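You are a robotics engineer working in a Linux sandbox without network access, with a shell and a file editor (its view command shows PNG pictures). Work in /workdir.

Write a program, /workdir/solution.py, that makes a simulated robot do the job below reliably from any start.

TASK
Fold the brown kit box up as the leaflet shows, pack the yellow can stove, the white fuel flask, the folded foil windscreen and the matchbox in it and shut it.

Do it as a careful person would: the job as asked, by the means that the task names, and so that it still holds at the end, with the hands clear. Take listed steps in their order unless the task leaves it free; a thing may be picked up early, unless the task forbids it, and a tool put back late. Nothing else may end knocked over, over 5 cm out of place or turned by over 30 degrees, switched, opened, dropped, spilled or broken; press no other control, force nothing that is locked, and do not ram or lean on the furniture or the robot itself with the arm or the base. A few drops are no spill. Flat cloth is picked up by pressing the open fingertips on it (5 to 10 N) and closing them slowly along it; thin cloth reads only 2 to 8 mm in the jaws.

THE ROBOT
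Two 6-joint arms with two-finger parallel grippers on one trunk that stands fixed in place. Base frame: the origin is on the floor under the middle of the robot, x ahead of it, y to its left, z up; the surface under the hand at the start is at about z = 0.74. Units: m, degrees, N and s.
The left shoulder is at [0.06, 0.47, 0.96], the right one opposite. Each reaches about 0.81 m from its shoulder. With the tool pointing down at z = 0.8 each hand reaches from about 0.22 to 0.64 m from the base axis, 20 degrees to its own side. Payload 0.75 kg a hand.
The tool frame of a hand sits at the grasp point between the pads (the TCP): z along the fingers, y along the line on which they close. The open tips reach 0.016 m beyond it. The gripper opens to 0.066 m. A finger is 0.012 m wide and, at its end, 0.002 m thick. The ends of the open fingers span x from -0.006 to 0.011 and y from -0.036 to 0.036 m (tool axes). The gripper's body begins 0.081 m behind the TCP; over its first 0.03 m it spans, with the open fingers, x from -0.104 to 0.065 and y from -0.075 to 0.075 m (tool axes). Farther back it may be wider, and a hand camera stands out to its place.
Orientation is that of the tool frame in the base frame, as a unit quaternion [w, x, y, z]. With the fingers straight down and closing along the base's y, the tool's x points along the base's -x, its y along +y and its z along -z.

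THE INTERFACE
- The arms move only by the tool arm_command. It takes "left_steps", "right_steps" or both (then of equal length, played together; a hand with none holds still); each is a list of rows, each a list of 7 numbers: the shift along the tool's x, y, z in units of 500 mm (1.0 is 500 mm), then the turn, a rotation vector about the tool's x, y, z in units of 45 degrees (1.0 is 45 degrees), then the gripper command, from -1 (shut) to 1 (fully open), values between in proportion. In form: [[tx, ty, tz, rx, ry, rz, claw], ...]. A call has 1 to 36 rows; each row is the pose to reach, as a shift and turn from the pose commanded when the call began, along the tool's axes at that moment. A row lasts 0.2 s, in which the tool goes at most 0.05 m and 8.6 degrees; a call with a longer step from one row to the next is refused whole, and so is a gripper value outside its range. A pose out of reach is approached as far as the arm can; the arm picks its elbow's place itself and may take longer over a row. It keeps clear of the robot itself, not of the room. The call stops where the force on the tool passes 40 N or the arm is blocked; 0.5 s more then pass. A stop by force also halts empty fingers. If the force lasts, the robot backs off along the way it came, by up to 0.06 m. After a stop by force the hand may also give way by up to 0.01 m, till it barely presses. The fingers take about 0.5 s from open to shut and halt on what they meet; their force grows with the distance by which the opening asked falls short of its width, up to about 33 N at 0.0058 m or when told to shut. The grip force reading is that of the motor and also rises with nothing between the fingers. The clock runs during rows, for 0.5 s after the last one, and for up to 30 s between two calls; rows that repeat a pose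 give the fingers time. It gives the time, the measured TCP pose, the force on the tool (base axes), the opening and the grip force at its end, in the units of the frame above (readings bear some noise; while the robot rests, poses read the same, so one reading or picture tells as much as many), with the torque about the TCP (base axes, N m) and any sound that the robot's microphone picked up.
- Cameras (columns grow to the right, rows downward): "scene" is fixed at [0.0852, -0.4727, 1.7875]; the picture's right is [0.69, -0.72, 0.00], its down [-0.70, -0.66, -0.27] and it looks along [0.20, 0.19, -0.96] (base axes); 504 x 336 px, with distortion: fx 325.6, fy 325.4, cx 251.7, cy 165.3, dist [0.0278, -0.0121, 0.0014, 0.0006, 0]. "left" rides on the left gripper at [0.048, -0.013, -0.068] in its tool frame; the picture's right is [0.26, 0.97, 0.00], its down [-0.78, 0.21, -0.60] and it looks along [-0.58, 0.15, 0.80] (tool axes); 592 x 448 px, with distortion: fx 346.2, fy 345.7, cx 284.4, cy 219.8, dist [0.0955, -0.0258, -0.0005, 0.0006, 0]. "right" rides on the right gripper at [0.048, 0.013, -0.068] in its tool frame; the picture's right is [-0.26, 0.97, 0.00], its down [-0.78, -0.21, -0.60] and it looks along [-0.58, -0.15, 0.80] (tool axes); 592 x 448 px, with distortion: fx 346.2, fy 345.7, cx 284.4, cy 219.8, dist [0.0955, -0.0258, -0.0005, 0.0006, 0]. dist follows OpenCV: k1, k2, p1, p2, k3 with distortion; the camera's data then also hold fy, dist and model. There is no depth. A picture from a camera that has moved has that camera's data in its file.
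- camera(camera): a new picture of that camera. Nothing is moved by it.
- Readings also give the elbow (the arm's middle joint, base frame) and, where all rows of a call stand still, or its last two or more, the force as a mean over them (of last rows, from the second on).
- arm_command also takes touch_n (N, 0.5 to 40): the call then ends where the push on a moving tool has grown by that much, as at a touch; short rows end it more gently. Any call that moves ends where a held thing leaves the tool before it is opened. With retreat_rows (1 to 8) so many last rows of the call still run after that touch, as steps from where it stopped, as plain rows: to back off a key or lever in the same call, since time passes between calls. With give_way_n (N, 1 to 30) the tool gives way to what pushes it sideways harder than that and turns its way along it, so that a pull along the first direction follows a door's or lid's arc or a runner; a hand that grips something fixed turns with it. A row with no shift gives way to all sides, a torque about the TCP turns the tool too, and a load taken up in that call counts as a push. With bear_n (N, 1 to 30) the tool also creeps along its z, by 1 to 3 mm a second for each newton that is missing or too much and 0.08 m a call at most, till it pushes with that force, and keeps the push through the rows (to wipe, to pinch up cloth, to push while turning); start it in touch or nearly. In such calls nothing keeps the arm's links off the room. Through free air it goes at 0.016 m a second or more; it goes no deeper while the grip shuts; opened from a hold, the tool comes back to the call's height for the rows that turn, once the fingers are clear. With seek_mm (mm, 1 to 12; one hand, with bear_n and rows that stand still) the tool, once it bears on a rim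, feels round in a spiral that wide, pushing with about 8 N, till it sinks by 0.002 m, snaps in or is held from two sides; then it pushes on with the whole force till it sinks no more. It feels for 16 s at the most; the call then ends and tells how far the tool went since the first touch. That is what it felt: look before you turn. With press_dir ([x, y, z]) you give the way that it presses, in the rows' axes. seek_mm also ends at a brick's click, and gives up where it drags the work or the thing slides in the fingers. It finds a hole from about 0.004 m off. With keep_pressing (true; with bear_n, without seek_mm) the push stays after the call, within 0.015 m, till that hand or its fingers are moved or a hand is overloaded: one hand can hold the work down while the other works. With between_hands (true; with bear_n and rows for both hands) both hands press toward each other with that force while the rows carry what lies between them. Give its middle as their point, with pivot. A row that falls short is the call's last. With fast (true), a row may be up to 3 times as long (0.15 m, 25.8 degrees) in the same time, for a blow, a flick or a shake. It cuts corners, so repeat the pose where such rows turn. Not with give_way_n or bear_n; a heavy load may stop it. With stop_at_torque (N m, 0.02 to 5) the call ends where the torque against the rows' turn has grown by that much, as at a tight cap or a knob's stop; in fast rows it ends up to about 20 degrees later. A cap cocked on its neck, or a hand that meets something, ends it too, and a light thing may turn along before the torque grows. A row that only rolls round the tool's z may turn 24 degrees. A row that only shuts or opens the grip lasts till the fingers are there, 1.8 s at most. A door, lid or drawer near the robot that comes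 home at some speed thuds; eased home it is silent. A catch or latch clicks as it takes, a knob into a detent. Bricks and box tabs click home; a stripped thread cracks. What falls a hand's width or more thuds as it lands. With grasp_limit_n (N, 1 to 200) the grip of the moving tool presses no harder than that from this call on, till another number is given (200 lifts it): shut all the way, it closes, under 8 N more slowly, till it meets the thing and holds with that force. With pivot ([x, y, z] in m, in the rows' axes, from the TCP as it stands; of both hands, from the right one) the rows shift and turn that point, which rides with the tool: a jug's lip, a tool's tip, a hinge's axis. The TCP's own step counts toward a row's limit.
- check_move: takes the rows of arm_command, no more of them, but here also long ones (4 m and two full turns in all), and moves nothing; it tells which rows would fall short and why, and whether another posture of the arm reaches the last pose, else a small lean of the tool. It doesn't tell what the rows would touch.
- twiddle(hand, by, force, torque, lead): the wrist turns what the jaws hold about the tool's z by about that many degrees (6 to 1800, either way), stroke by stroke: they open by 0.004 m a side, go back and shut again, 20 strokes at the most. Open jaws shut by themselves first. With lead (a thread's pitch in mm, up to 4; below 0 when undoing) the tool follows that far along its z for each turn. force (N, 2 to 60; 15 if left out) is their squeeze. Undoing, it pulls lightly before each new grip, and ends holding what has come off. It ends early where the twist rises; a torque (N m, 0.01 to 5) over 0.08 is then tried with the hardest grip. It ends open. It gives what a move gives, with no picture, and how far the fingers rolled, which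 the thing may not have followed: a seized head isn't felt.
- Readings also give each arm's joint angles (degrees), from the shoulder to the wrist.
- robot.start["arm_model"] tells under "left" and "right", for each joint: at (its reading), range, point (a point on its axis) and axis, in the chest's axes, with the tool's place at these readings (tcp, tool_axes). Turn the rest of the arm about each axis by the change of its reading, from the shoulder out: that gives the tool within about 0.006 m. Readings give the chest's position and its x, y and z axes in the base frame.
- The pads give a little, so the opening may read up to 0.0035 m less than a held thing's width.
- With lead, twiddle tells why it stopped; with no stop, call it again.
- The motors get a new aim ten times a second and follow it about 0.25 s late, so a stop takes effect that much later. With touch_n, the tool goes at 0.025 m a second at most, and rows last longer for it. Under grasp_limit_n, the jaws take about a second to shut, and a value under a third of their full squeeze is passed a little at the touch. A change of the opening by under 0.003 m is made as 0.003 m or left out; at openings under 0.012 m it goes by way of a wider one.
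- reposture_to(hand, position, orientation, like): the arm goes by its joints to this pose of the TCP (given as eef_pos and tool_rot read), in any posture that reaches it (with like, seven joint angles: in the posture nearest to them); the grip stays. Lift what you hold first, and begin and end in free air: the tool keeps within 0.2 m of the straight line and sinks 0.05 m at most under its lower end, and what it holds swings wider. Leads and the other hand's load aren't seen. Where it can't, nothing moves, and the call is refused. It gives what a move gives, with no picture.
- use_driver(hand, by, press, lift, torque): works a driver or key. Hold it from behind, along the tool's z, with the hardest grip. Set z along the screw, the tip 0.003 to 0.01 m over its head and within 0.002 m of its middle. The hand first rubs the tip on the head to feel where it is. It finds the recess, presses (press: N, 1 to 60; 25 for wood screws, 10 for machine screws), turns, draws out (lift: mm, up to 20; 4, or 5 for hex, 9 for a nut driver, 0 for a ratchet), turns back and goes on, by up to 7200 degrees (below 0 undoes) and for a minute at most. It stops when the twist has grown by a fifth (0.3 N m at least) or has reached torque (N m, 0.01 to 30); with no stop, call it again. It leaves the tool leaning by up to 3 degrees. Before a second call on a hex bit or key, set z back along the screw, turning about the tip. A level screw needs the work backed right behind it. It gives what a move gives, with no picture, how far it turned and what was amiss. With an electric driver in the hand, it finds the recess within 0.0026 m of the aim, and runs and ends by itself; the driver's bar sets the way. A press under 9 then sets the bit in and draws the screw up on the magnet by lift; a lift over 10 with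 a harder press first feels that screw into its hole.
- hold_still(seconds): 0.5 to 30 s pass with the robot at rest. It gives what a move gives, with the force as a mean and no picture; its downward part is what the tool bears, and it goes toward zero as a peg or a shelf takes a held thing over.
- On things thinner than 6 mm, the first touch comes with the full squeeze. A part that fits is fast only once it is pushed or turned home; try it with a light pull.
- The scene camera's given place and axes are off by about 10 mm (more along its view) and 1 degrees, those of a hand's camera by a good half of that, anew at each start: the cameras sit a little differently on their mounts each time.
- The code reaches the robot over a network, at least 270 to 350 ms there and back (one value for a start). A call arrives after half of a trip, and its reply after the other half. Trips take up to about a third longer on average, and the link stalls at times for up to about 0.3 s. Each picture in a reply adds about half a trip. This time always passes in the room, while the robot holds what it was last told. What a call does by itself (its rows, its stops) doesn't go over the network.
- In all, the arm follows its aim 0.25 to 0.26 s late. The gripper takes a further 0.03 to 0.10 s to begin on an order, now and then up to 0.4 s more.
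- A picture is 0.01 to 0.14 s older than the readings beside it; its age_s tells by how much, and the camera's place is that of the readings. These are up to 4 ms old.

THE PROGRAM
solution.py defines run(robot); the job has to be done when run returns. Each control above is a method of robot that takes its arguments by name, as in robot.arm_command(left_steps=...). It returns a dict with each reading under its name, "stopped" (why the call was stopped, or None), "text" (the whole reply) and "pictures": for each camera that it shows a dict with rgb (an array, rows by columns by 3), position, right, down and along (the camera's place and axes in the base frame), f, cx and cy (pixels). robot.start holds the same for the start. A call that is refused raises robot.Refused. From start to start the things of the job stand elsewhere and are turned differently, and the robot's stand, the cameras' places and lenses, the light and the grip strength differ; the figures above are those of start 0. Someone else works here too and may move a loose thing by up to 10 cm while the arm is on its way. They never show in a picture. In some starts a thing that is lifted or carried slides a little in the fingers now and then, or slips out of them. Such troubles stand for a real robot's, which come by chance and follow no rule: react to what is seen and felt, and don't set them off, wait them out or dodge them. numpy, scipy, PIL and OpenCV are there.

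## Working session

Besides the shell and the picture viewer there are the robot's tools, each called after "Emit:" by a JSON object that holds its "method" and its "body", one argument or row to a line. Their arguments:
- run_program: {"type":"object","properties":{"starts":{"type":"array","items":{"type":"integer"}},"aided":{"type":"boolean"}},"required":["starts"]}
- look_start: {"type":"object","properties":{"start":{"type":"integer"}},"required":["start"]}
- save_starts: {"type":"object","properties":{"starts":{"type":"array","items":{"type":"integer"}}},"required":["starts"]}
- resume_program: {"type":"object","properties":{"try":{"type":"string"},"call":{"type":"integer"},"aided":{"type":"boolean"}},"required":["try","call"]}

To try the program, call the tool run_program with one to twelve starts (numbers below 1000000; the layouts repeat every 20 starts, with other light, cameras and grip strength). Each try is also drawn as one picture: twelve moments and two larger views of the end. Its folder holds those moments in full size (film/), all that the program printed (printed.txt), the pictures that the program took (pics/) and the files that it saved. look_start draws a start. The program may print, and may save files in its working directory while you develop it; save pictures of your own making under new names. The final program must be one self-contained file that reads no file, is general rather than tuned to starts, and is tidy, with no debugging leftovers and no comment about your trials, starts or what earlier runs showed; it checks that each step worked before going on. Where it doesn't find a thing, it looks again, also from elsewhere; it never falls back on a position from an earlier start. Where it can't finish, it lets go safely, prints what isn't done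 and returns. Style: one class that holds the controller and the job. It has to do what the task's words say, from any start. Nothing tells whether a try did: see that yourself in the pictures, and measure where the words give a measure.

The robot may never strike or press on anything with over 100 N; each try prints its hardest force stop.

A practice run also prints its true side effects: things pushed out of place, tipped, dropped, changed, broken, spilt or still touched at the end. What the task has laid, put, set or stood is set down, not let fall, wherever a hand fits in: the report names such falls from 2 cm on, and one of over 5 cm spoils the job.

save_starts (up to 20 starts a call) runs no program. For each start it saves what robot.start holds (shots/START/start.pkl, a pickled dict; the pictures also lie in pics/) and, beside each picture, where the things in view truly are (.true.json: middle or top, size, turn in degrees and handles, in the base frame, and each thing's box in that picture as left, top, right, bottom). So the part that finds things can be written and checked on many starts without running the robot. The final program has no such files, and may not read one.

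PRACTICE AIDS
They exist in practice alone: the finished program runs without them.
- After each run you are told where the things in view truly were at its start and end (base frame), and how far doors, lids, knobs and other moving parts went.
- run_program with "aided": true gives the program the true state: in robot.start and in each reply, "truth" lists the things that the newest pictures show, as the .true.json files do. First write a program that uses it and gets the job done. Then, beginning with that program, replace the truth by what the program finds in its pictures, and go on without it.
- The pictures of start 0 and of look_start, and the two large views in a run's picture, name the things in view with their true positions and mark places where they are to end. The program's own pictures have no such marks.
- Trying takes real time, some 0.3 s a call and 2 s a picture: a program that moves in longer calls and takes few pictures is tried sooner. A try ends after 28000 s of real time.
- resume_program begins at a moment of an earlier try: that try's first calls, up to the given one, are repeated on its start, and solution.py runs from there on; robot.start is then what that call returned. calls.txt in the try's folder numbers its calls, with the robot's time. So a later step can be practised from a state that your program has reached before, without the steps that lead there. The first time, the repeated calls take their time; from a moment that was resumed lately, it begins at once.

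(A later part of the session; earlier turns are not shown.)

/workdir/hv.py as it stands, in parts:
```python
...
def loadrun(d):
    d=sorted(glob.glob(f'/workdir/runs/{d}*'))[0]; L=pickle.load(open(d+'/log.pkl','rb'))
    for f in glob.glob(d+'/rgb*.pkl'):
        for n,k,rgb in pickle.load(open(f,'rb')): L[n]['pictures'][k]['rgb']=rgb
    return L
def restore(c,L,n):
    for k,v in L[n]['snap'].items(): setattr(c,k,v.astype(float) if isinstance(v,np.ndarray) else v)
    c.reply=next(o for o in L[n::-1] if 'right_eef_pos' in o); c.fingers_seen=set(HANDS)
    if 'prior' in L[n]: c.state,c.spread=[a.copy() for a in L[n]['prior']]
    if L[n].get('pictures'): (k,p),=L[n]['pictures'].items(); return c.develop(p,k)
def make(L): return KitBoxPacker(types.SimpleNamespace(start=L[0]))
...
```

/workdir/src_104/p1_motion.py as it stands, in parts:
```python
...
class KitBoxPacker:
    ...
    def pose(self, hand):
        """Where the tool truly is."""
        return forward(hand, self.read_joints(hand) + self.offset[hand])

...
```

```bash
cd /workdir && for s in 138 145 122 136; do d=$(ls -d runs/10[34]*$s* | tail -1); echo $d; awk '/STEP close/{f=1} f' $d/out.txt | cut -c1-190; done
```

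```text
runs/104_start138
#932 STEP close e[0 -2 -4] F[8 2 -1] w65.9/0 b[435 -379]3   
V#934 r .85 .84 .84 p4,3,0 e3.5,2.6,0.5 
#939 shifted e[-1 -3 -8] F[-0 0 -5] w30.0/0 b[373 -283]-1   
V#941 r .86 p2,7,1 e3.8,3.4,0.3 
#948 holding e[9 -6 23] F[0 0 18] w0.0/24 b[382 -319]0   
V#950 r .68 .70 .89 p-5,39,-1 e3.8,1.8,0.3 
#954 raised 40 e[-1 -2 -2] F[0 -2 -6] w2.1/14 b[382 -319]0 L=18 fl=90  
#955 raised 76 e[-1 -2 -5] F[-7 -5 -3] w2.1/14 b[382 -320]0 TILT4 eRF=91 L=51 fl=58  
#956 raised 112 e[1 -2 -4] F[-8 -8 -2] w2.3/15 b[382 -319]1 TILT4 fl=24  
#960 released e[1 1 -3] F[-0 -1 -5] w30.2/0 b[382 -318]1 L=24 fl=65  
V#962 r .88 p4,1,-1 e3.8,1.1,-0.6 L:25
#964 behind e[-2 -1 -4] F[1 -2 3] w0.0/26 b[382 -318]0 B=28  
#965 54 e[-1 -3 -5] F[1 -1 3] w0.0/26 b[382 -318]1 L=52  
#966 forked e[0 -0 -3] F[-6 -5 1] w64.5/0 b[382 -318]1 fl=71  
#967 tucked e[-1 2 -2] F[-7 -4 1] w31.3/2 b[382 -318]1 L=62 fl=107  
#968 left off e[-1 3 -2] F[-4 -2 2] w31.7/1 b[379 -318]0 fl=105  
#970 in e[3 2 7] F[-7 -8 3] w20.8/4 b[381 -323]-1 L=77 fl=119  
#973 level e[2 2 4] F[7 6 -3] w40.9/0 b[381 -326]-1 L=83 fl=92  
#974 down e[2 3 6] F[1 2 4] w17.2/0 b[381 -328]-1 T=84 L=90 fl=90  
#976 off e[1 2 4] F[0 0 -5] w17.4/0 b[381 -328]-1   
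V#979 r .79 .88 p5,11,1 e5.5,2.7,-0.2 L:90/90
#982 DONE e[-0 -2 -4] F[-1 0 1] w65.9/0 b[381 -328]-1 F=90 T=84 I=95 SR=89 SL=89 eRF=90 eRB=89 B=88 L=90 wL=91 wR=93 fl=89  
runs/104_start145
#1101 STEP close e[-1 -1 -1] F[9 1 -1] w66.0/0 b[431 -394]4   
V#1103 r .87 p3,-4,1 e1.8,-2.4,0.6 
#1108 shifted e[-2 0 -5] F[0 0 -5] w30.1/0 b[367 -287]-1 SL=90  
V#1110 r .86 p-2,-1,0 e-0.4,-4.9,0.9 
#1119 holding e[1 -1 3] F[5 -12 9] w1.8/33 b[372 -287]0   
V#1121 r .89 p-5,-5,-0 e-1.8,-3.5,0.4 
#1125 raised 40 e[-1 1 -3] F[-8 -2 -1] w2.2/14 b[373 -285]0 L=19 fl=91  
#1126 raised 76 e[-1 -0 -3] F[-7 -6 -4] w2.2/14 b[373 -286]0 T=79 eRB=86 L=24 fl=61  
#1127 raised 112 e[-1 -0 -1] F[-8 -9 0] w2.2/14 b[373 -285]1 eRB=89 L=23 fl=30  
#1131 released e[0 1 -1] F[1 -1 -4] w30.1/0 b[373 -285]1 eRB=84 L=9 fl=72  
V#1133 r .91 p-3,-5,-1 e0.4,-4.0,-0.2 
#1135 behind e[-1 0 -2] F[2 -0 3] w0.4/0 b[373 -285]1 B=38  
#1136 54 e[-1 -2 -3] F[-8 -3 2] w0.4/0 b[373 -285]1 eRB=90 L=52  
#1137 forked e[0 -1 -2] F[-7 -6 0] w64.5/0 b[373 -285]1   
#1138 tucked e[-1 2 0] F[-6 -5 1] w31.0/2 b[373 -285]1 L=59 fl=108  
#1139 left off e[-0 2 -0] F[-4 -3 1] w31.6/1 b[373 -285]0 SL=89 fl=106  
#1140 in e[-1 -0 -2] F[-7 -10 3] w21.1/3 b[373 -288]0 L=80 fl=128  
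#1142 level e[-1 -1 -4] F[8 7 -3] w40.5/0 b[372 -290]1 L=84 fl=92  
#1143 down e[-1 -0 -1] F[1 1 4] w16.9/0 b[373 -297]1 L=92 fl=88  
#1145 off e[-1 1 -3] F[0 -2 -5] w16.9/0 b[372 -297]1   
V#1147 r .86 p1,8,-0 e-0.4,-5.4,0.3 L:96/92
#1150 DONE e[-2 -2 -1] F[2 1 0] w66.0/0 b[372 -297]1 F=90 T=79 I=100 SR=89 SL=89 eRF=90 eRB=90 B=88 L=92 wL=95 wR=94 fl=88  
runs/103_start122
#1023 STEP close e[-2 -0 -1] F[9 2 -2] w65.7/0 b[408 -373]5   
V#1025 r 0.88 p3,2,0 e3.7,2.4,0.1 eLF:98/90 eLB:80/84 eRF:82/90 eRB:78/82
#1030 shifted e[-1 -2 -5] F[-0 -1 -5] w30.1/0 b[369 -282]-1 SL=90  
V#1032 r 0.85 p4,6,1 e4.3,3.7,0.5 eLF:98/90 eRF:81/90 F:93/90
V#1034 r 0.87 p4,4,1 e3.9,3.2,0.2 eLF:98/90 eRF:82/90 F:95/90 wR:84 fl:98
#1043 holding e[1 -0 3] F[-1 3 12] w1.8/34 b[370 -282]-1   
V#1045 r 0.87 p3,3,0 e3.8,1.1,0.3 eLF:98/90 eRF:82/90 F:95/90
#1049 raised 40 e[-4 -2 -4] F[-7 -4 0] w2.2/14 b[370 -282]-1 L=17 fl=96  
#1050 raised 76 e[-2 -3 -2] F[-9 -7 1] w2.2/14 b[371 -281]0 eRB=87 L=20 fl=66  
#1051 raised 112 e[-3 0 -2] F[-11 -8 1] w2.4/13 b[372 -281]0 eRB=89 L=35 fl=29  
#1055 released e[0 -1 -3] F[0 -1 -5] w30.3/0 b[371 -281]0 eRB=84 L=16 fl=71  
V#1057 r 0.88 p3,0,-1 e3.5,1.8,-0.1 eLF:98/90 eRF:81/90 F:95/90 L:19 wR:77/92
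WRONG near wing
V#1057 r 0.89 p3,2,-0 e3.8,1.7,-0.1 eLF:98/90 eRF:80/90 F:96/90
#1059 behind e[-2 0 -1] F[1 -2 3] w0.0/26 b[371 -281]0 B=33  
#1060 B up e[0 -5 -1] F[0 -2 4] w0.0/26 b[371 -281]0 B=90 L=37  
#1061 54 e[-0 -3 -2] F[-6 -4 2] w0.0/26 b[371 -281]0 L=52  
#1062 forked e[0 -1 -3] F[-7 -7 0] w64.0/0 b[371 -281]-1 fl=74  
#1063 tucked e[-1 2 -0] F[-6 -6 1] w31.9/0 b[371 -281]-1 L=62 fl=107  
#1064 left off e[-0 2 -0] F[-5 -5 2] w32.3/1 b[371 -282]-1   
#1065 in e[-0 0 -2] F[-5 -10 4] w21.7/3 b[372 -286]-1 L=82 fl=126  
#1067 level e[-3 -2 -4] F[7 8 -4] w39.9/0 b[371 -288]-1 L=85 fl=92  
#1068 down e[-2 -1 -2] F[1 1 4] w16.3/0 b[371 -296]-1 L=92 fl=87  
#1070 off e[-1 0 -4] F[0 0 -6] w16.3/0 b[371 -296]-1   
V#1072 r 0.83 p4,17,1 e5.2,6.8,0.6 eRF:86/90 eRB:85/90 F:96/90 B:63/88 L:100/93 fl:73/87
WRONG place
V#1072 r 0.82 p0,0,0 e4.7,6.1,0.5 eRF:86/90 eRB:85/90 F:96/90 B:63/88 L:100/93 fl:73/87
WRONG back wall flap
V#1072 r 0.86 p5,6,1 e4.7,6.2,0.5 eRF:86/90 eRB:85/90 F:96/90 B:84/88 L:99/93
#1075 DONE e[-2 -0 -6] F[-1 -0 2] w66.0/0 b[371 -296]-1 F=90 T=84 I=95 SR=89 SL=89 eRB=90 B=88 L=93 wL=91 wR=92 fl=87  
runs/103_start136
#1061 STEP close e[2 -2 1] F[8 1 -1] w65.5/0 b[392 -377]3   
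V#1063 r 0.85 p1,-1,-0 e0.8,-0.4,-0.2 eLF:82/90 eRF:82/90
#1068 shifted e[0 -1 -1] F[1 -1 -5] w30.0/0 b[365 -281]0   
V#1070 r 0.87 p-2,2,-1 e-0.6,-0.3,-0.6 eLF:82/90 eRF:81/90
V#1072 r 0.86 p-1,-0,-1 e-0.9,0.0,-0.7 eLF:82/90 eRF:81/90 F:93/90
#1081 holding e[2 0 5] F[4 -10 11] w1.8/33 b[366 -282]-1   
V#1083 r 0.91 p-2,1,0 e0.4,-0.4,-0.1 eLF:82/90 eRF:81/90 F:93/90
#1087 raised 40 e[-0 1 -0] F[-8 -2 -2] w2.2/15 b[366 -282]-1 L=16 fl=93  
#1088 raised 76 e[-0 -3 -1] F[-6 -6 -2] w2.2/14 b[367 -281]-1 eRB=86 L=21 fl=64  
#1089 raised 112 e[-2 -2 3] F[-7 -7 2] w2.5/14 b[367 -281]-1 eRB=89 L=24 fl=32  
#1093 released e[1 -3 3] F[1 -1 -5] w30.2/0 b[367 -281]-1 eRB=85 L=8 fl=74  
V#1095 r 0.90 p-1,-1,-0 e1.4,-1.0,-0.0 eLF:82/90 eRF:80/90 F:94/90
#1097 behind e[-1 -2 2] F[1 -2 4] w0.8/0 b[367 -281]-1 B=37  
#1098 B up e[1 -3 0] F[1 -3 3] w0.5/0 b[367 -281]-1 eRB=90 L=37  
#1099 54 e[2 -3 2] F[-7 -4 2] w0.8/0 b[367 -281]-1 L=51  
#1100 forked e[1 -1 2] F[-6 -6 0] w64.0/1 b[367 -281]-1   
#1101 tucked e[-0 1 4] F[-5 -6 1] w33.0/0 b[366 -281]-1 L=59 fl=105  
#1102 left off e[-0 1 4] F[-5 -5 1] w33.3/1 b[367 -281]-1   
#1104 in e[4 2 10] F[-7 -9 3] w21.0/3 b[370 -282]-2 L=76 fl=126  
V#1110 r 0.14! p-4,276,-3 e0.1,279.8,-1.6 eLF:82/90 eRF:80/90 F:94/90 B:26 L:23 fl:66 VAGUE back wall lid flap
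V#1110 r 0.29! p-4,276,-3 e116.0,222.0,-8.2 SL:85/89 eLF:82/90 eRF:80/90 F:94/90 B:25 L:30 fl:66 VAGUE back wall lid flap
V#1110 r 0.14! p-4,276,-3 e0.1,279.8,-1.6 eLF:82/90 eRF:80/90 F:94/90 B:26 L:23 fl:66 VAGUE back wall lid flap
V#1110 r 0.33! p-4,276,-3 e115.9,222.1,-8.5 SL:85/89 eLF:82/90 eRF:80/90 F:95/90 B:26 L:30 fl:66 VAGUE back wall lid flap
V#1112 r 0.14! p-4,276,-3 e0.5,277.8,-1.5 eLF:82/90 eRF:80/90 F:97/90 B:29 L:32 fl:66/75 VAGUE back wall lid flap
V#1112 r 0.38! p-4,276,-3 e150.6,411.5,-11.1 SL:93/89 eLF:82/90 eRF:80/90 F:95/90 B:38 L:34 fl:64/75 VAGUE back wall lid flap
V#1112 r 0.14! p-4,276,-3 e0.5,277.8,-1.5 eLF:82/90 eRF:80/90 F:97/90 B:29 L:32 fl:66/75 VAGUE back wall lid flap
V#1112 r 0.30! p-4,276,-3 e172.0,392.6,-5.8 SL:84/89 SR:94/89 eLF:82/90 eRF:80/90 F:95/90 B:41 L:36 fl:66/75 VAGUE back wall lid flap
V#1114 r 0.27! p-4,276,-3 e-6.6,276.5,-4.3 eLF:82/90 eRF:80/90 B:24 L:23 fl:57 VAGUE back wall lid flap
V#1114 r 0.85 p-4,276,-3 e4.6,-4.6,-1.0 SR:96 eLF:80/90 eRF:83/90 B:36 L:48 wR:92 fl:66 VAGUE flap
V#1116 r 0.81! p5,-5,-1 e5.3,-2.7,-0.8 SR:96/89 B:36/44 L:48/38 fl:66/75 VAGUE flap
V#1116 r 0.83 p5,-5,-1 e4.4,-0.9,-0.3 SR:96/89 B:36/44 L:48/38 fl:70/75
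V#1118 r 0.89 p4,-1,-0 e5.1,-0.5,-0.2 eRF:82/90 B:40 L:44/38 wL:89/95 fl:68/75
TROUBLE a move is beyond the reach of the left arm
```

```bash
cd /workdir && cat t24.py; python3 t24.py 104_start138 'range(941,950)' left; python3 t24.py 104_start145 'range(1110,1121)' left;  python3 t24.py 103_start122 'range(1035,1044)' left
```

```text
from hv import *
L=loadrun(sys.argv[1]); c=make(L); h=sys.argv[3] if len(sys.argv)>3 else 'right'
for n in eval(sys.argv[2]):
    o=L[n]
    if o['call']=='camera': continue
    restore(c,L,n); t=[t for t in o.get('truth',[]) if t['name']=='brown kit box']
    print(n,o['call'][:4],((c.aim(h)[0]-[0,0,TABLE])*1e3).round(),((c.pose(h)[0]-c.aim(h)[0])*1e3).round(),np.round(o[h+'_contact_force']),'push',-c.push[h][2].round(),'w%.1f'%(o[h+'_width']*1e3),t and t[0]['centre'][:2],(o['stopped'] or '')[:90])
942 arm_ [330. 300. 220.] [-1.  2. -1.] [ 1. -1. -1.] push -0.0 w65.7 [0.373, -0.283] 
943 arm_ [ 278. -166.  137.] [-3. -1. -3.] [-6. 10.  3.] push -0.0 w50.0 [0.373, -0.283] 
944 arm_ [ 278. -166.   97.] [-3.  0. -3.] [ 0. -1.  4.] push -0.0 w50.0 [0.373, -0.283] 
945 arm_ [ 278. -166.   97.] [ 0. -1. -0.] [-4.  6. -0.] push -0.0 w50.0 [0.373, -0.283] 
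946 arm_ [ 277. -218.   49.] [ 8. -5. 23.] [-5. 14. 12.] push -0.0 w49.8 [0.382, -0.318] 
947 arm_ [ 277. -218.   49.] [ 9. -6. 23.] [ 1.  1. 10.] push -0.0 w0.0 [0.382, -0.319] 
948 arm_ [ 277. -218.   49.] [ 9. -6. 23.] [ 0.  0. 18.] push 10.0 w0.0 [0.382, -0.319] 
949 arm_ [ 277. -218.   49.] [ 8. -6. 23.] [ 1. -0. 19.] push 10.0 w0.0 [0.382, -0.319] 
1111 arm_ [330. 300. 220.] [-0.  3. -2.] [ 1. -0.  0.] push -0.0 w65.7 [0.367, -0.287] 
1112 arm_ [ 275. -169.  137.] [-4. -1. -3.] [-7. 12.  3.] push -0.0 w49.6 [0.367, -0.287] 
1113 arm_ [ 275. -169.   97.] [-5. -1. -3.] [ 0. -2.  3.] push -0.0 w49.6 [0.367, -0.287] 
1114 arm_ [ 275. -169.   97.] [-2.  1. -5.] [  3. -10.  -2.] push -0.0 w49.6 [0.367, -0.287] 
1115 arm_ [ 275. -169.   97.] [-1.  1. -4.] [-2.  2. -3.] push -0.0 w49.6 [0.367, -0.287] 
1116 arm_ [ 275. -169.   97.] [ 1. -0. -2.] [ 4. -8. -5.] push -0.0 w49.6 [0.367, -0.287] 
1117 arm_ [ 276. -221.   49.] [3. 1. 4.] [-7. 17.  4.] push -0.0 w49.6 [0.367, -0.287] 
1118 arm_ [ 276. -221.   49.] [ 1. -1.  4.] [-6. 14.  4.] push -0.0 w1.9 [0.372, -0.287] 
1119 arm_ [ 276. -221.   49.] [ 1. -1.  3.] [  5. -12.   9.] push 10.0 w1.8 [0.372, -0.287] 
1120 arm_ [ 276. -221.   49.] [ 1. -1.  3.] [  6. -11.  10.] push 10.0 w1.8 [0.372, -0.287] 
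1035 arm_ [330. 300. 220.] [-3.  3.  2.] [ 2. -1. -1.] push -0.0 w66.0 [0.369, -0.282] 
1036 arm_ [ 278. -165.  137.] [-3. -2.  2.] [-6. 12.  1.] push -0.0 w51.3 [0.369, -0.282] 
1037 arm_ [ 278. -165.   97.] [-2. -1.  1.] [ 2. -2.  5.] push -0.0 w51.3 [0.369, -0.282] 
1038 arm_ [ 278. -165.   97.] [-1. -1. -1.] [ 1. -3.  4.] push -0.0 w51.3 [0.369, -0.282] 
1039 arm_ [ 278. -165.   97.] [-2.  1. -3.] [  4. -12.  -3.] push -0.0 w51.3 [0.369, -0.282] 
1040 arm_ [ 278. -165.   97.] [-1.  0. -2.] [-2.  1. -4.] push -0.0 w51.3 [0.369, -0.282] 
1041 arm_ [ 277. -216.   49.] [2. 0. 3.] [-6. 16.  4.] push -0.0 w51.3 [0.369, -0.282] 
1042 arm_ [ 277. -216.   49.] [ 1. -0.  3.] [-4.  9.  3.] push -0.0 w1.8 [0.37, -0.282] 
1043 arm_ [ 277. -216.   49.] [ 1. -0.  3.] [-1.  3. 12.] push 10.0 w1.8 [0.37, -0.282] 
```

```bash
cd /workdir && cat hv.py | head -60; ls runs/104_start138 | head -30; ls runs/104_start138/pics | tail -12
```

```text
import glob,pickle,time,sys,types,warnings
warnings.filterwarnings('ignore')
exec(''.join(open(f).read() for f in sorted(glob.glob('/workdir/src/p[0-8]*.py'))))
from dev import grid,save
def loadrun(d):
    d=sorted(glob.glob(f'/workdir/runs/{d}*'))[0]; L=pickle.load(open(d+'/log.pkl','rb'))
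    for f in glob.glob(d+'/rgb*.pkl'):
        for n,k,rgb in pickle.load(open(f,'rb')): L[n]['pictures'][k]['rgb']=rgb
    return L
def restore(c,L,n):
    for k,v in L[n]['snap'].items(): setattr(c,k,v.astype(float) if isinstance(v,np.ndarray) else v)
    c.reply=next(o for o in L[n::-1] if 'right_eef_pos' in o); c.fingers_seen=set(HANDS)
    if 'prior' in L[n]: c.state,c.spread=[a.copy() for a in L[n]['prior']]
    if L[n].get('pictures'): (k,p),=L[n]['pictures'].items(); return c.develop(p,k)
def make(L): return KitBoxPacker(types.SimpleNamespace(start=L[0]))
def pics(c,L,names=('left','right','scene')):
    c.th={}
    for o in L:
        for t in o.get('truth') or []: c.th[t['name']]=t
        if 'right_eef_pos' in o: c.reply=o
        if o['n']:
            for k,p in (o.get('pictures') or {}).items():
                if k in names: yield o,k,p
def draw(c,pic,label='',edges=None,state=None,sup=None):
    edges=edges or c.edges; state=c.trial if state is None else state; sup=c.support if sup is None else sup
    im=(255*(pic['rgb']/255.)**.75).astype(np.uint8); im[pic['free']<.5]//=2; im=im.copy()
    for (u,v),s,k in zip(edges[0](state),sup,edges[2]):
        if s==s: cv2.circle(im,(int(u*16+.5),int(v*16+.5)),14,((0,255,0),(0,255,255),(0,90,255))[k] if s>.5 else (255,0,0),-1,cv2.LINE_AA,4)
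    im=im[::-1,::-1].copy(); cv2.putText(im,label,(5,22),0,.7,(255,255,0),2); return im
def boxerr(c):
    t=c.th['brown kit box']; return np.r_[(c.state[PLACE][:2]-t['centre'][:2])*1e3,(c.state[PLACE][2]-t['yaw'])%360-180]
np.set_printoptions(precision=1,suppress=True,linewidth=200)
calls.txt
film
film.png
log.pkl
out.txt
pics
printed.txt
rgb0.pkl
rgb1.pkl
rgb2.pkl
solution.py
954_left.json
954_left.png
975_right.json
975_right.png
977_right.json
977_right.png
995_right.json
995_right.png
997_right.json
997_right.png
999_right.json
999_right.png
```

```bash
cd /workdir && cat > t30.py <<'E'
from hv import *
ims=[]
for r,n in (('104_start138',950),('104_start145',1121)):
    L=loadrun(r); ims.append(L[n]['pictures']['right']['rgb'][::-1,::-1])
    for t in L[n]['truth']:
        if t['name'] in('brown kit box wall top','brown kit box right side','brown kit box'): print({k:v for k,v in t.items() if k!='box'})
    c=make(L); restore(c,L,n); print(c.state[:24]*np.tile([1]*6+[1e3]*3+[1]*3,2)); print(c.pose('left')[1].round(2))
cv2.imwrite('v/a.png',np.hstack(ims)[...,::-1])
E
python3 t30.py
```

```text
{'name': 'brown kit box', 'centre': [0.382, -0.319, 0.742], 'size': [0.193, 0.193, 0.003], 'yaw': -180.0, 'tilt': 0, 'foot_top_z': [0.74, 0.743]}
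{'name': 'brown kit box wall top', 'centre': [0.382, -0.226, 0.795], 'moves': 'turns', 'axis': [1.0, 0.0, 0.0], 'pivot': [0.382, -0.222, 0.794], 'now': 84.7, 'shut_open': [90.0, 0.0]}
{'name': 'brown kit box right side', 'centre': [0.285, -0.32, 0.768], 'moves': 'turns', 'axis': [0.0, 1.0, 0.0], 'pivot': [0.286, -0.32, 0.742], 'now': 89.0, 'shut_open': [90.0, 0.0]}
[ 1.   0.2  0.1 -2.5  0.8  1.2  2.6 -3.9  1.7 -0.2 -0.4 -0.6 -0.2 -0.2  0.9  1.1 -1.1  2.1  1.3  0.4  6.5  0.7 -0.7  0.9]
[[ 0.   1.   0. ]
 [ 0.7 -0.  -0.8]
 [-0.8  0.  -0.7]]
{'name': 'brown kit box', 'centre': [0.372, -0.287, 0.742], 'size': [0.193, 0.193, 0.003], 'yaw': 180.0, 'tilt': 0, 'foot_top_z': [0.74, 0.743]}
{'name': 'brown kit box right side', 'centre': [0.275, -0.287, 0.768], 'moves': 'turns', 'axis': [0.0, 1.0, 0.0], 'pivot': [0.275, -0.287, 0.741], 'now': 89.0, 'shut_open': [90.0, 0.0]}
{'name': 'brown kit box wall top', 'centre': [0.372, -0.193, 0.795], 'moves': 'turns', 'axis': [1.0, 0.0, 0.0], 'pivot': [0.372, -0.19, 0.795], 'now': 79.9, 'shut_open': [90.0, 0.0]}
[-0.2  0.6 -0.   3.3  0.7 -0.2 -5.5 -4.2  6.5 -0.6  0.5 -0.6  0.7 -0.   0.3  1.7 -3.3 -0.8  4.8  1.7 -1.8 -0.3  0.2  0.1]
[[ 0.   1.   0. ]
 [ 0.7  0.  -0.7]
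 [-0.7  0.  -0.7]]
```

View /workdir/v/a.png

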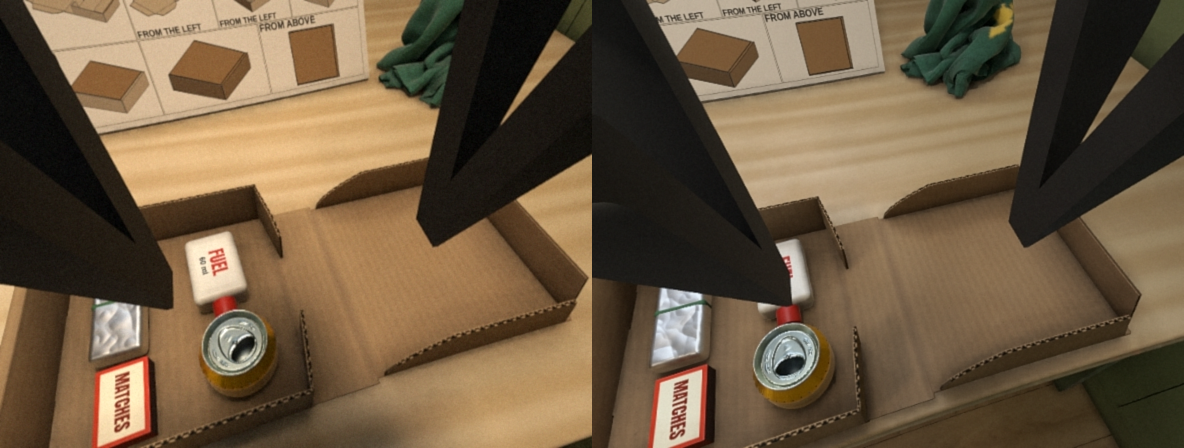

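```bash
cd /workdir && for d in runs/10[1-4]*; do echo "== $d"; awk '/STEP pack/{f=1} /STEP close/{f=0} f' $d/out.txt | cut -c1-110 | grep -v '^V' | awk '{printf "%s | ", $0} END{print ""}' | sed 's/ b\[[^]]*\][-0-9]*//g; s/F\[[^]]*\]//g; s/  */ /g' | cut -c1-2600; done 2>/dev/null | tail -14
```

```text
== runs/102_start67
#54 STEP pack e[-1 1 -0] w66.1/0 | G#65 stove 0.63 at 0.517,0.043 e9,-5,34 | G#65 flask 0.72 at 0.548,0.138 e10,-4,0 | G#65 matchbox 0.48 at 0.453,0.101 e8,-4,2 | G#67 matchbox 0.80 at 0.451,0.102 e6,-3,0 | G#67 windscreen 0.35 at 0.600,0.202 e5,-3,2 | G#69 windscreen 0.76 at 0.602,0.201 e7,-4,2 | G#71 matchbox 0.76 at 0.448,0.100 e3,-5,0 | #76 down e[-1 1 1] w53.9/0 | #77 gripped e[-0 0 0] w35.7/3 | #84 set e[0 0 1] w35.7/3 | G#93 matchbox 0.78 at 0.298,0.001 e3,-2,0 | #98 down e[3 1 3] w53.9/0 | #99 gripped e[2 -2 0] w35.7/2 | #106 set e[-1 -0 0] w36.0/3 | G#111 flask 0.78 at 0.547,0.136 e9,-6,0 | #116 down e[-1 -1 -1] w62.9/0 | #117 gripped e[-0 -1 -4] w45.5/9 | #124 set e[0 2 -2] w45.5/9 | G#131 flask 0.86 at 0.300,-0.017 e5,-3,-1 | #136 down e[1 0 4] w61.8/0 | #137 gripped e[0 -1 1] w45.5/6 | #143 set e[1 -0 1] w45.5/6 | G#148 windscreen 0.72 at 0.601,0.202 e6,-3,2 | #151 down e[-1 -1 -1] w57.1/0 | #152 gripped e[-2 -2 -3] w38.9/3 | G#162 stove 0.14 at 0.396,-0.409 e-112,-457,34 | G#162 stove 0.10 at 0.319,-0.357 e-189,-405,34 | G#162 stove 0.14 at 0.424,-0.401 e-84,-449,34 | G#162 flask 0.71 at 0.421,-0.413 e8,-1,3 | G#162 matchbox 0.79 at 0.324,-0.351 e3,-3,0 | G#162 windscreen 0.12 at 0.441,-0.385 e-152,-590,-43 | G#162 windscreen 0.13 at 0.449,-0.433 e-144,-638,-37 | G#162 windscreen 0.11 at 0.383,-0.405 e-210,-610,11 | G#171 stove 0.63 at 0.517,0.043 e9,-5,34 | G#171 windscreen 0.36 at 0.597,0.202 e4,-3,-1 | G#173 windscreen 0.76 at 0.600,0.202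 e7,-3,-1 | G#175 windscreen 0.70 at 0.599,0.202 e6,-3,-1 | #180 down e[-0 -1 6] w56.8/0 | #181 gripped e[-3 -0 1] w38.9/4 | #188 set e[0 1 3] w38.9/3 | G#195 windscreen 0.80 at 0.303,-0.021 e5,-1,1 | #200 down e[2 -0 3] w59.4/0 | #201 gripped e[1 -2 -1] w0.0/0 | G#209 stove 0.14 at 0.397,-0.408 e-111,-456,34 | G#209 stove 0.09 at 0.320,-0.355 e-188,-403,34 | G#209 stove 0.14 at 0.426,-0.401 e-82,-449,34 | G#209 flask 0.71 at 0.420,-0.414 e7,-2,3 | G#209 matchbox 0.77 at 0.325,-0.351 e4,-3,0 | G#209 windscreen 0.13 at 0.448,-0.433 e195,-376,-17 | G#209 windscreen 0.13 at 0.440,-0.385 e187,-328,-21 | G#209 windscreen 0.11 at 0.388,-0.413 e135,-356,69 | G#218 stove 0.63 at 0.517,0.043 e9,-5,34 | G#218 windscreen 0.59 at 0.261,-0.060 e8,-3,1 | G#223 windscreen 0.72 at 0.256,-0.058 e3,-1,3 | G#229 stove 0.14 at 0.398,-0.408 e-110,-456,34 | G#229 stove 0.10 at 0.290,-0.348 e-218,-396,34 | G#229 stove 0.13 at 0.426,-0.401 e-82,-449,34 | G#229 flask 0.71 at 0.421,-0.413 e8,-1,3 | G#229 matchbox 0.76 at 0.326,-0.351 e5,-3,0 | G#229 windscreen 0.12 at 0.442,-0.385 e189,-328,-21 | G#229 windscreen 0.13 at 0.449,-0.
== runs/103_start122
#845 STEP pack e[2 0 -2] w65.8/0 | G#854 stove 0.70 at 0.428,0.007 e2,-4,38 | G#854 flask 0.72 at 0.467,0.096 e3,-6,-2 | G#854 matchbox 0.21 at 0.676,-0.184 e309,-257,66 | G#854 windscreen 0.53 at 0.528,0.157 e3,-4,0 | G#862 matchbox 0.53 at 0.371,0.070 e4,-3,-2 | G#867 stove 0.79 at 0.424,0.013 e-2,2,38 | #872 down e[-4 -2 -7] w65.8/0 | #873 gripped e[-2 -1 -4] w0.0/0 | G#879 stove 0.64 at 0.420,0.047 e-2,2,31 | G#882 matchbox 0.75 at 0.371,0.070 e4,-3,-2 | #889 down e[-0 1 -3] w65.5/0 F~93 z1 | #890 gripped e[-0 -0 -2] w52.6/4 F~93 z1 | #895 set e[-1 1 -1] w52.6/5 F~93 z1 | G#903 matchbox 0.79 at 0.313,-0.015 e-2,4,-1 | #905 down e[-1 -0 -0] w54.0/0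 | #906 gripped e[-1 -0 -1] w36.0/3 | #913 set e[-2 -2 -2] w36.0/3 | G#918 stove 0.79 at 0.423,0.044 e1,-1,31 | #920 down e[0 -1 -2] w64.6/0 F~93 z-1 | #921 gripped e[-1 0 -4] w56.7/8 F~93 z-1 | #926 set e[-0 0 -2] w56.7/8 | G#934 stove 0.80 at 0.314,-0.037 e-2,3,-38 | #941 down e[-0 1 -1] w65.8/0 | #942 gripped e[1 1 -0] w56.9/8 | #947 set e[-0 -1 -2] w56.9/8 | G#952 flask 0.77 at 0.469,0.096 e5,-6,-2 | #954 down e[-1 -1 -0] w65.7/0 F~93 z-1 | #955 gripped e[-2 -1 -3] w45.4/9 F~93 z-1 | #963 set e[1 4 -1] w45.4/9 | G#970 flask 0.82 at 0.316,-0.032 e0,1,-1 | #976 down e[1 -1 -1] w65.7/0 | #977 gripped e[-0 -0 -1] w45.4/9 | #982 set e[0 -0 1] w45.4/9 | G#987 windscreen 0.71 at 0.529,0.157 e4,-4,-2 | #992 down e[-2 -1 -0] w57.0/0 F~93 z-1 | #993 gripped e[-3 -0 -3] w38.5/6 F~93 z-1 | #998 set e[-0 1 -1] w38.5/6 | G#1005 windscreen 0.77 at 0.317,-0.037 e-0,2,2 | #1008 down e[1 -1 -2] w57.1/0 | #1009 gripped e[1 -1 -2] w38.7/4 | #1015 set e[-3 -1 -2] w38.7/4 | G#1023 stove 0.58 at 0.366,-0.418 e2,3,-27 | G#1023 flask 0.74 at 0.448,-0.413 e6,3,-2 | G#1023 matchbox 0.78 at 0.353,-0.346 e2,1,-1 | G#1023 windscreen 0.70 at 0.432,-0.338 e2,1,0 | 
== runs/103_start136
#904 STEP pack e[2 1 -1] w66.0/0 | G#916 stove 0.49 at 0.396,0.180 e5,2,-3 | G#918 stove 0.78 at 0.395,0.180 e4,2,-3 | G#918 flask 0.75 at 0.429,0.085 e6,-0,1 | G#918 matchbox 0.70 at 0.480,0.172 e4,1,1 | G#918 windscreen 0.26 at 0.614,0.290 e198,290,27 | G#920 windscreen 0.28 at 0.642,0.298 e226,298,3 | G#920 windscreen 0.25 at 0.422,0.003 e6,3,1 | G#922 windscreen 0.64 at 0.421,0.004 e5,4,1 | G#928 windscreen 0.77 at 0.421,0.004 e5,4,1 | #934 down e[-2 0 -0] w57.0/0 T=81 | #935 gripped e[-1 1 -0] w39.0/4 | #941 set e[-1 -2 1] w39.0/4 | G#946 stove 0.83 at 0.394,0.181 e3,3,-3 | #951 down e[-1 1 -1] w65.8/0 F~94 z-1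 | #952 gripped e[-0 1 -1] w57.0/7 F~94 z-1 | #958 set e[-1 1 -2] w57.3/8 | G#965 stove 0.78 at 0.319,-0.100 e7,0,18 | #970 down e[-1 0 -0] w66.0/0 | #971 gripped e[-2 0 -2] w57.0/8 | #977 set e[-2 -3 0] w57.0/8 | G#982 matchbox 0.81 at 0.479,0.175 e3,4,1 | #988 down e[-2 -1 -2] w54.2/0 F~94 z-1 | #989 gripped e[-1 -0 -3] w35.7/4 F~94 z-1 | #995 set e[-1 1 -2] w35.7/4 F~94 z-1 | G#1002 matchbox 0.69 at 0.379,0.001 e6,2,0 | #1007 down e[-2 -2 -1] w54.0/0 | #1008 gripped e[-1 -0 -2] w35.7/3 | #1014 set e[-3 -4 -0] w35.7/3 | G#1020 flask 0.88 at 0.425,0.087 e2,2,1 | #1026 down e[2 -0 0] w65.8/0 F~94 z-1 | #1027 gripped e[1 -2 -0] w45.5/9 F~94 z-1 | #1036 set e[1 -1 1] w45.5/9 | G#1043 flask 0.85 at 0.322,-0.120 e7,4,-1 | #1048 down e[-1 1 1] w61.7/0 | #1049 gripped e[-1 -1 -1] w45.5/5 | #1053 set e[-2 -0 0] w45.5/6 | G#1061 stove 0.59 at 0.355,-0.421 e11,2,-60 | G#1061 flask 0.74 at 0.438,-0.417 e14,2,3 | G#1061 matchbox 0.77 at 0.345,-0.347 e10,2,-1 | G#1061 windscreen 0.72 at 0.427,-0.341 e9,2,0 | 
== runs/103_start149

== runs/104_start131

== runs/104_start138
#814 STEP pack e[-0 -1 -1] w65.9/0 | G#825 stove 0.67 at 0.385,-0.088 e-2,-2,52 | G#825 flask 0.66 at 0.444,-0.012 e-2,-6,-2 | G#825 matchbox 0.50 at 0.344,-0.012 e-1,0,0 | G#827 matchbox 0.70 at 0.341,-0.015 e-4,-3,0 | G#827 windscreen 0.38 at 0.516,0.034 e-3,-2,2 | G#829 windscreen 0.62 at 0.516,0.035 e-3,-1,2 | G#835 stove 0.73 at 0.385,-0.082 e-2,4,52 | #840 down e[-0 0 2] w65.9/0 | #841 gripped e[-0 -1 1] w56.7/8 | #847 set e[0 -1 1] w56.5/10 | G#853 matchbox 0.75 at 0.344,-0.009 e-1,3,0 | #858 down e[1 1 3] w55.0/0 | #859 gripped e[0 0 -1] w35.7/4 | #864 set e[-0 -0 -1] w35.7/4 | G#870 flask 0.73 at 0.443,-0.005 e-3,1,-2 | #876 down e[-1 -1 -2] w65.7/0 | #877 gripped e[0 -0 -1] w45.8/9 | #883 set e[-2 1 -0]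 w45.6/8 | G#888 windscreen 0.60 at 0.515,0.036 e-4,0,2 | #894 down e[1 -3 1] w59.6/0 F~92 z-1 | #895 gripped e[1 -2 1] w38.9/4 F~92 z-1 | #903 set e[0 1 -0] w38.9/4 | G#910 windscreen 0.66 at 0.382,-0.033 e-1,2,1 | #916 down e[-1 -2 -1] w56.7/0 | #917 gripped e[-1 -2 -1] w38.9/3 | #924 set e[-1 -0 -1] w38.9/4 | G#932 stove 0.58 at 0.389,-0.421 e0,2,44 | G#932 flask 0.73 at 0.471,-0.416 e3,2,1 | G#932 matchbox 0.76 at 0.380,-0.346 e-0,2,-1 | G#932 windscreen 0.66 at 0.460,-0.340 e-1,2,1 | 
== runs/104_start145
#880 STEP pack e[3 -1 -4] w66.0/0 | G#892 stove 0.61 at 0.458,0.049 e5,8,48 | G#892 flask 0.70 at 0.510,0.134 e5,10,2 | G#892 matchbox 0.34 at 0.407,0.122 e2,10,2 | G#894 matchbox 0.80 at 0.406,0.119 e1,7,2 | G#894 windscreen 0.31 at 0.674,0.356 e98,184,64 | G#896 windscreen 0.19 at 0.693,0.362 e117,190,58 | G#896 windscreen 0.30 at 0.663,0.350 e87,178,68 | G#898 windscreen 0.17 at 0.658,0.366 e82,194,-12 | G#898 windscreen 0.28 at 0.580,0.181 e4,9,-2 | G#900 windscreen 0.70 at 0.575,0.182 e-1,10,2 | G#902 matchbox 0.72 at 0.406,0.119 e1,7,2 | #907 down e[-0 -1 2] w65.5/0 | #908 gripped e[-0 0 -1] w52.8/4 | #916 set e[-1 -0 1] w52.8/4 | G#924 matchbox 0.71 at 0.320,0.004 e1,7,1 | #928 down e[-0 -0 -1] w54.1/0 | #929 gripped e[-1 -1 -3] w35.7/4 | #935 set e[0 -0 2] w35.8/5 | G#940 stove 0.81 at 0.454,0.078 e1,7,48 | G#942 stove 0.84 at 0.455,0.078 e2,7,48 | #947 down e[-0 0 -2] w64.8/0 | #948 gripped e[-0 0 -3] w56.9/8 | #954 set e[0 1 -0] w56.9/8 | G#962 stove 0.72 at 0.320,-0.015 e-0,8,69 | #967 down e[-0 -1 -3] w65.8/0 | #968 gripped e[-0 1 -1] w57.1/8 | #974 set e[-0 0 2] w57.1/8 | G#979 flask 0.82 at 0.507,0.131 e2,7,2 | #984 down e[-0 -1 3] w65.8/0 | #985 gripped e[-3 -0 -1] w45.4/8 | G#996 stove 0.52 at 0.397,-0.430 e9,8,79 | G#996 flask 0.19 at 0.422,-0.460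 e-85,-583,7 | G#996 matchbox 0.72 at 0.386,-0.356 e6,7,2 | G#996 windscreen 0.16 at 0.424,-0.452 e-152,-624,12 | G#1005 flask 0.69 at 0.511,0.134 e4,11,1 | G#1005 windscreen 0.30 at 0.664,0.351 e88,179,66 | G#1007 windscreen 0.19 at 0.683,0.374 e107,202,-18 | G#1007 windscreen 0.30 at 0.662,0.351 e86,179,66 | G#1009 windscreen 0.18 at 0.688,0.332 e112,160,-28 | G#1009 windscreen 0.28 at 0.655,0.348 e79,176,64 | G#1011 windscreen 0.16 at 0.653,0.364 e77,192,-12 | G#1019 windscreen 0.34 at 0.576,0.183 e-0,11,-2 | G#1021 windscreen 0.69 at 0.575,0.182 e-1,10,2 | G#1023 flask 0.80 at 0.508,0.130 e1,7,1 | #1028 down e[0 -1 1] w66.0/0 | #1029 gripped e[-0 -1 0] w45.4/9 | #1037 set e[2 -0 4] w45.4/9 | G#1044 flask 0.76 at 0.320,0.001 e0,5,0 | #1049 down e[-2 -0 2] w66.0/0 | #1050 gripped e[-2 -0 2] w45.4/9 | #1055 set e[-0 -1 5] w45.4/8 | G#1060 windscreen 0.78 at 0.576,0.180 e0,8,2 | #1066 down e[1 1 -1] w57.9/0 F~92 z-1 | #1067 gripped e[4 0 -0] w38.7/4 F~92 z-1 | #1075 set e[-1 0 1] w38.9/4 | G#1082 windscreen 0.82 at 0.320,-0.017 e1,4,2 | #1087 down e[-0 -1 1] w57.0/0 | #1088 gripped e[-0 -0 -0] w38.9/3 | #1093 set e[0 2 0] w39.0/3 | G#1101 stove 0.54 at 0.398,-0.430 e10,8,79 | G#1101 flask 0.73 at 0.482,-0.425 e14,10,2 | G#1101 matchbox 0.69 at 0.386,-0.356 e6,7,2 | G#1101 windscreen 0.64 at 0.47
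```

```bash
cd /workdir && for d in runs/103*122 runs/103*136 runs/104*138 runs/104*145; do echo "== $d"; awk '/stood/{f=1} /STEP fold_lid/{f=0} f' $d/out.txt | cut -c1-150 | awk '{printf "%s | ", $0} END{print ""}' | sed 's/  */ /g' | cut -c1-5200; done 2>/dev/null
```

```text
== runs/103_start122
#491 stood e[-4 -0 -1] F[4 5 16] w47.1/0 b[370 -283]0 F=92 SL=84 eRF=97 eLF=104 | #496 thumb on e[2 -5 9] F[-6 13 6] w0.0/6 b[370 -283]0 | #497 thumb 10 e[-1 -4 8] F[-0 -0 19] w0.0/6 b[370 -283]0 T=4 I=96 eLF=103 | #498 unpinned 38 e[-1 -0 -4] F[0 1 -6] w66.0/0 b[369 -283]-1 F=89 T=5 I=117 SR=84 eRF=89 eLF=89 | #499 over e[-0 -1 -2] F[-5 -5 1] w48.4/0 b[365 -285]-3 TILT3 I=118 B=-3 | #501 swept 30 e[-2 1 1] F[3 3 -6] w35.8/1 b[364 -282]-4 | #502 swept 60 e[2 4 11] F[-9 -5 9] w24.1/3 b[367 -278]-3 TILT2 F=90 T=12 I=128 SR=86 SL=86 | #503 swept 90 e[4 1 14] F[-10 -8 12] w18.6/17 b[369 -275]-3 TILT2 T=25 I=127 | #504 squeezed e[5 4 14] F[-7 -5 10] w15.4/18 b[369 -275]-3 TILT3 T=35 I=125 | #504 e[-0 2 -2] F[1 -4 9] w0.0/6 b[369 -275]-3 TILT3 | #505 thumb 25 e[-0 5 1] F[-2 4 22] w0.0/6 b[370 -275]-3 TILT2 T=46 I=124 SR=87 SL=87 | #508 thumb 32 e[-0 6 -0] F[-2 7 28] w0.0/6 b[368 -274]-3 TILT3 T=61 I=118 | #508 e[4 8 10] F[-2 -1 11] w8.9/10 b[368 -274]-3 TILT3 | #511 thumb 38 e[-1 7 -2] F[-2 4 33] w0.0/6 b[367 -273]-4 TILT3 T=73 I=107 SR=88 SL=88 | #511 e[4 8 8] F[3 4 12] w9.2/12 b[367 -273]-4 TILT3 | #514 thumb 38 e[-2 7 -3] F[-0 2 34] w0.0/6 b[366 -272]-4 T=82 I=98 | #514 e[3 8 5] F[-0 2 12] w9.3/11 b[366 -272]-4 | #520 latched? e[-0 3 6] F[1 0 -5] w30.0/0 b[366 -273]-3 T=80 | V#523 r 0.87 p6,-6,3 e6.9,2.1,-0.6 SR:84/89 eLB:80/84 eRF:83/90 eRB:87/82 | WRONG place | V#523 r 0.86 p0,0,0 e6.3,2.4,-0.6 SR:85/89 eLB:79/84 eRF:83/90 eRB:87/82 | #529 pressed e[-1 -1 -0] F[2 2 28] w0.1/0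 b[367 -273]-3 T=82 | #530 held e[-1 -1 -1] F[1 1 27] w0.1/0 b[367 -273]-3 T=86 I=95 | #531 off e[1 -0 -4] F[-0 0 -5] w0.1/0 b[366 -274]-3 T=85 | 
== runs/103_start136
#534 stood e[-4 -2 -1] F[-2 -0 24] w49.0/8 b[364 -284]0 F=92 T=7 SL=85 eRF=102 eLF=118 | #539 thumb on e[-1 -4 10] F[-5 12 5] w0.0/2 b[364 -284]0 F=93 T=5 I=90 SL=82 eRF=111 eLF=116 | #540 thumb 10 e[-6 -5 9] F[3 -6 19] w0.0/2 b[364 -284]0 | #541 unpinned 37 e[0 -1 -4] F[-1 -2 -5] w65.8/0 b[364 -284]0 I=93 | #542 over e[-0 0 -3] F[-3 -4 2] w45.0/0 b[363 -285]-1 F=92 I=96 SR=83 SL=84 eRF=110 eLF=114 | #543 swept 30 e[-1 -1 10] F[-3 -1 16] w36.7/4 b[363 -285]-1 I=99 SR=84 SL=86 | #544 swept 60 e[0 0 0] F[6 6 -2] w36.2/1 b[368 -283]-1 F=85 I=110 SR=86 SL=87 eRF=89 eLF=90 ol passed its limit at 40 N (the readings are from after | #550 latched? e[2 -0 8] F[5 4 -2] w30.2/0 b[369 -301]-2 F=54 I=94 eRF=85 eLF=85 | V#553 r 0.89 p-7,17,2 e-0.4,1.2,0.7 eLB:88/81 eRB:87/81 T:23/1 I:72/94 | #558 shifted e[-0 -0 -4] F[1 -1 -4] w30.0/0 b[365 -286]-1 | V#560 r 0.89 p-2,7,0 e-1.0,1.3,0.4 eLB:88/81 eRB:86/81 T:22/1 I:72/93 | #570 stood e[-4 -1 -1] F[-5 -0 21] w50.3/7 b[366 -287]-1 F=91 SR=85 eRF=94 eLF=97 | #574 thumb on e[0 -1 9] F[-2 4 5] w0.0/6 b[366 -287]-1 I=97 | #575 thumb 10 e[-1 -0 3] F[-2 5 18] w0.0/7 b[366 -287]-1 T=6 I=114 | #576 unpinned 37 e[0 -1 -4] F[-1 -2 -5] w66.0/0 b[365 -287]-1 F=88 I=118 eRF=89 eLF=89 B=-2 | #577 over e[-0 -1 -2] F[-6 -5 0] w46.5/0 b[362 -288]-3 | #578 swept 30 e[-3 -1 -3] F[6 6 0] w37.7/1 b[362 -289]-3 TILT2 I=121 | #580 swept 60 e[1 2 2] F[-7 -6 0] w23.8/2 b[362 -282]-3 F=90 T=19 I=130 SR=88 | #581 swept 90 e[1 1 7] F[-8 -5 6] w15.2/17 b[364 -280]-2 TILT2 T=35 I=128 | #582 squeezed e[1 5 7] F[-6 -3 3] w11.8/17 b[365 -279]-1 TILT3 T=47 I=125 SL=88 | #582 e[-3 2 -2] F[2 -3 18] w0.0/6 b[365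 -279]-1 TILT3 | #583 thumb 25 e[-3 6 1] F[-4 13 32] w0.0/6 b[365 -279]-2 TILT3 T=56 I=122 | #586 thumb 27 e[-3 6 0] F[-4 9 33] w0.0/6 b[365 -278]-2 TILT2 T=62 I=118 | #586 e[2 7 7] F[-4 -2 10] w8.5/13 b[365 -278]-2 TILT2 | #589 thumb 28 e[-3 6 -2] F[-2 6 34] w0.0/6 b[364 -277]-2 TILT2 T=76 I=104 | #589 e[1 7 5] F[-6 -3 12] w9.0/14 b[364 -277]-2 TILT2 | #592 thumb 28 e[-3 6 -2] F[-0 3 34] w0.0/6 b[364 -276]-2 T=82 I=98 SR=89 | #592 e[2 7 4] F[-2 -0 14] w9.0/14 b[364 -276]-2 | #598 latched? e[1 5 6] F[-0 1 -4] w30.0/0 b[365 -276]-2 T=80 | V#601 r 0.87 p-1,-9,1 e-0.5,0.4,0.2 eLF:83/90 eLB:86/81 eRF:82/90 | #605 pressed e[-1 1 -0] F[2 2 28] w0.0/0 b[365 -276]-2 T=82 | #606 held e[-1 1 -0] F[-1 0 27] w0.0/0 b[365 -275]-2 | #607 off e[-0 -1 -4] F[1 1 -5] w0.0/0 b[365 -276]-2 | 
== runs/104_start138
#503 stood e[-3 -0 -2] F[-0 1 23] w49.1/6 b[370 -284]-1 F=92 T=6 I=82 SR=78 SL=85 eRF=97 eLF=113 | #508 thumb on e[2 -5 13] F[-3 10 7] w0.0/6 b[370 -284]-1 I=83 eRF=99 eLF=115 | #509 thumb 10 e[-0 -5 11] F[-1 1 21] w0.0/6 b[370 -284]-1 I=86 | #510 unpinned 39 e[-1 1 -4] F[0 1 -7] w65.9/1 b[369 -284]-1 F=88 T=3 I=100 SR=81 eRF=92 eLF=89 | #511 over e[-1 0 -3] F[-6 -7 1] w46.4/0 b[365 -286]-4 T=5 I=117 SR=84 eRF=89 | #512 swept 30 e[-3 0 -4] F[7 7 -2] w34.2/1 b[364 -287]-4 TILT2 I=122 | #513 swept 60 e[-1 2 3] F[-9 -5 11] w23.9/4 b[365 -285]-4 TILT5 F=90 T=24 I=126 SR=86 SL=86 | #514 swept 90 e[1 1 0] F[-7 -6 6] w13.4/16 b[366 -283]-3 TILT7 T=48 I=124 | #515 squeezed e[1 3 -1] F[-6 -3 4] w9.9/18 b[366 -283]-3 TILT8 T=57 I=122 SR=88 SL=88 | #515 e[-7 -1 -3] F[0 -6 16] w0.0/6 b[366 -283]-3 TILT8 | #516 thumb 25 e[-8 1 1] F[-4 15 31] w0.0/6 b[366 -283]-3 TILT5 T=59 I=120 | #519 thumb 28 e[-8 1 0] F[-3 6 32] w0.0/6 b[365 -283]-4 TILT6 T=63 I=116 | #519 e[0 2 -2] F[-2 -2 11] w9.2/14 b[365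 -283]-4 TILT6 | #522 thumb 30 e[-9 2 -1] F[0 1 32] w0.0/5 b[365 -282]-4 TILT6 T=76 I=104 | #522 e[0 3 -3] F[-1 -1 12] w9.7/14 b[365 -282]-4 TILT6 | #525 thumb 32 e[-9 2 -2] F[-2 1 35] w0.0/5 b[364 -282]-4 TILT6 T=84 I=96 SR=89 SL=89 | #525 e[-0 3 -4] F[2 2 14] w9.7/14 b[364 -282]-4 TILT6 | #530 latched? e[-1 1 -6] F[1 0 -4] w29.8/0 b[365 -281]-3 | V#532 r .86 p4,-2,2 e3.9,3.4,-0.3 | #536 pressed e[-2 -2 -0] F[1 2 30] w0.0/26 b[365 -281]-3 T=86 I=95 | #537 held e[-1 -2 -0] F[-4 -3 28] w0.0/26 b[365 -281]-3 | #538 off e[0 -1 -6] F[-2 1 -5] w0.0/26 b[365 -281]-3 | 
== runs/104_start145
#556 stood e[-3 -2 -1] F[-2 2 24] w48.8/1 b[365 -287]-1 F=92 T=3 SR=78 SL=85 eRF=97 eLF=113 | #561 thumb on e[1 -6 13] F[-5 9 7] w0.3/0 b[365 -287]-1 I=86 | #562 thumb 10 e[1 -4 11] F[0 -4 20] w0.3/0 b[365 -287]-1 I=90 eLF=112 | #563 unpinned 37 e[-1 -0 -4] F[-0 -0 -6] w66.0/0 b[365 -287]-1 F=87 I=106 SR=82 eRF=89 eLF=89 | #564 over e[0 -0 -3] F[-7 -8 2] w48.4/0 b[362 -287]-2 F=89 T=5 I=117 SR=84 | #565 swept 30 e[-3 -1 -3] F[7 7 -2] w35.5/1 b[360 -288]-3 I=119 B=-2 | #566 swept 60 e[-1 0 4] F[-10 -7 13] w25.0/12 b[361 -287]-3 TILT4 F=90 T=18 I=127 SR=86 | #567 swept 90 e[-1 -1 2] F[-6 -4 9] w13.9/17 b[362 -286]-2 TILT7 T=46 I=124 SR=87 SL=87 | #568 squeezed e[-1 2 0] F[-6 -3 5] w10.0/19 b[362 -285]-2 TILT8 T=57 I=122 | #568 e[-1 1 -2] F[2 -7 16] w0.1/0 b[362 -285]-2 TILT8 | #569 thumb 25 e[-2 3 1] F[-6 16 29] w0.4/0 b[362 -285]-2 TILT6 T=59 I=120 | #572 thumb 30 e[-2 4 0] F[1 -1 32] w0.4/1 b[362 -285]-2 TILT7 T=66 I=114 | #572 e[-0 2 -1] F[-2 -1 11] w9.6/14 b[362 -285]-2 TILT7 | #575 thumb 32 e[-3 5 -1] F[-0 2 34] w0.4/1 b[361 -284]-2 TILT7 T=81 I=100 SR=89 SL=89 heard:click, click | #575 e[-1 3 -2] F[-3 -2 13] w10.2/13 b[361 -284]-2 TILT7 heard:click, click | #580 latched? e[-2 2 -6] F[0 1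 -4] w29.8/0 b[363 -283]-2 T=79 | V#582 r .88 p-1,-7,2 e-1.1,-4.4,0.9 | #586 pressed e[-1 -1 -0] F[1 1 27] w0.0/0 b[363 -282]-2 T=81 | #587 held e[-1 -1 -0] F[1 0 26] w0.0/0 b[363 -282]-2 | #588 off e[-1 1 -4] F[1 -1 -5] w0.0/0 b[363 -283]-2 | 
```

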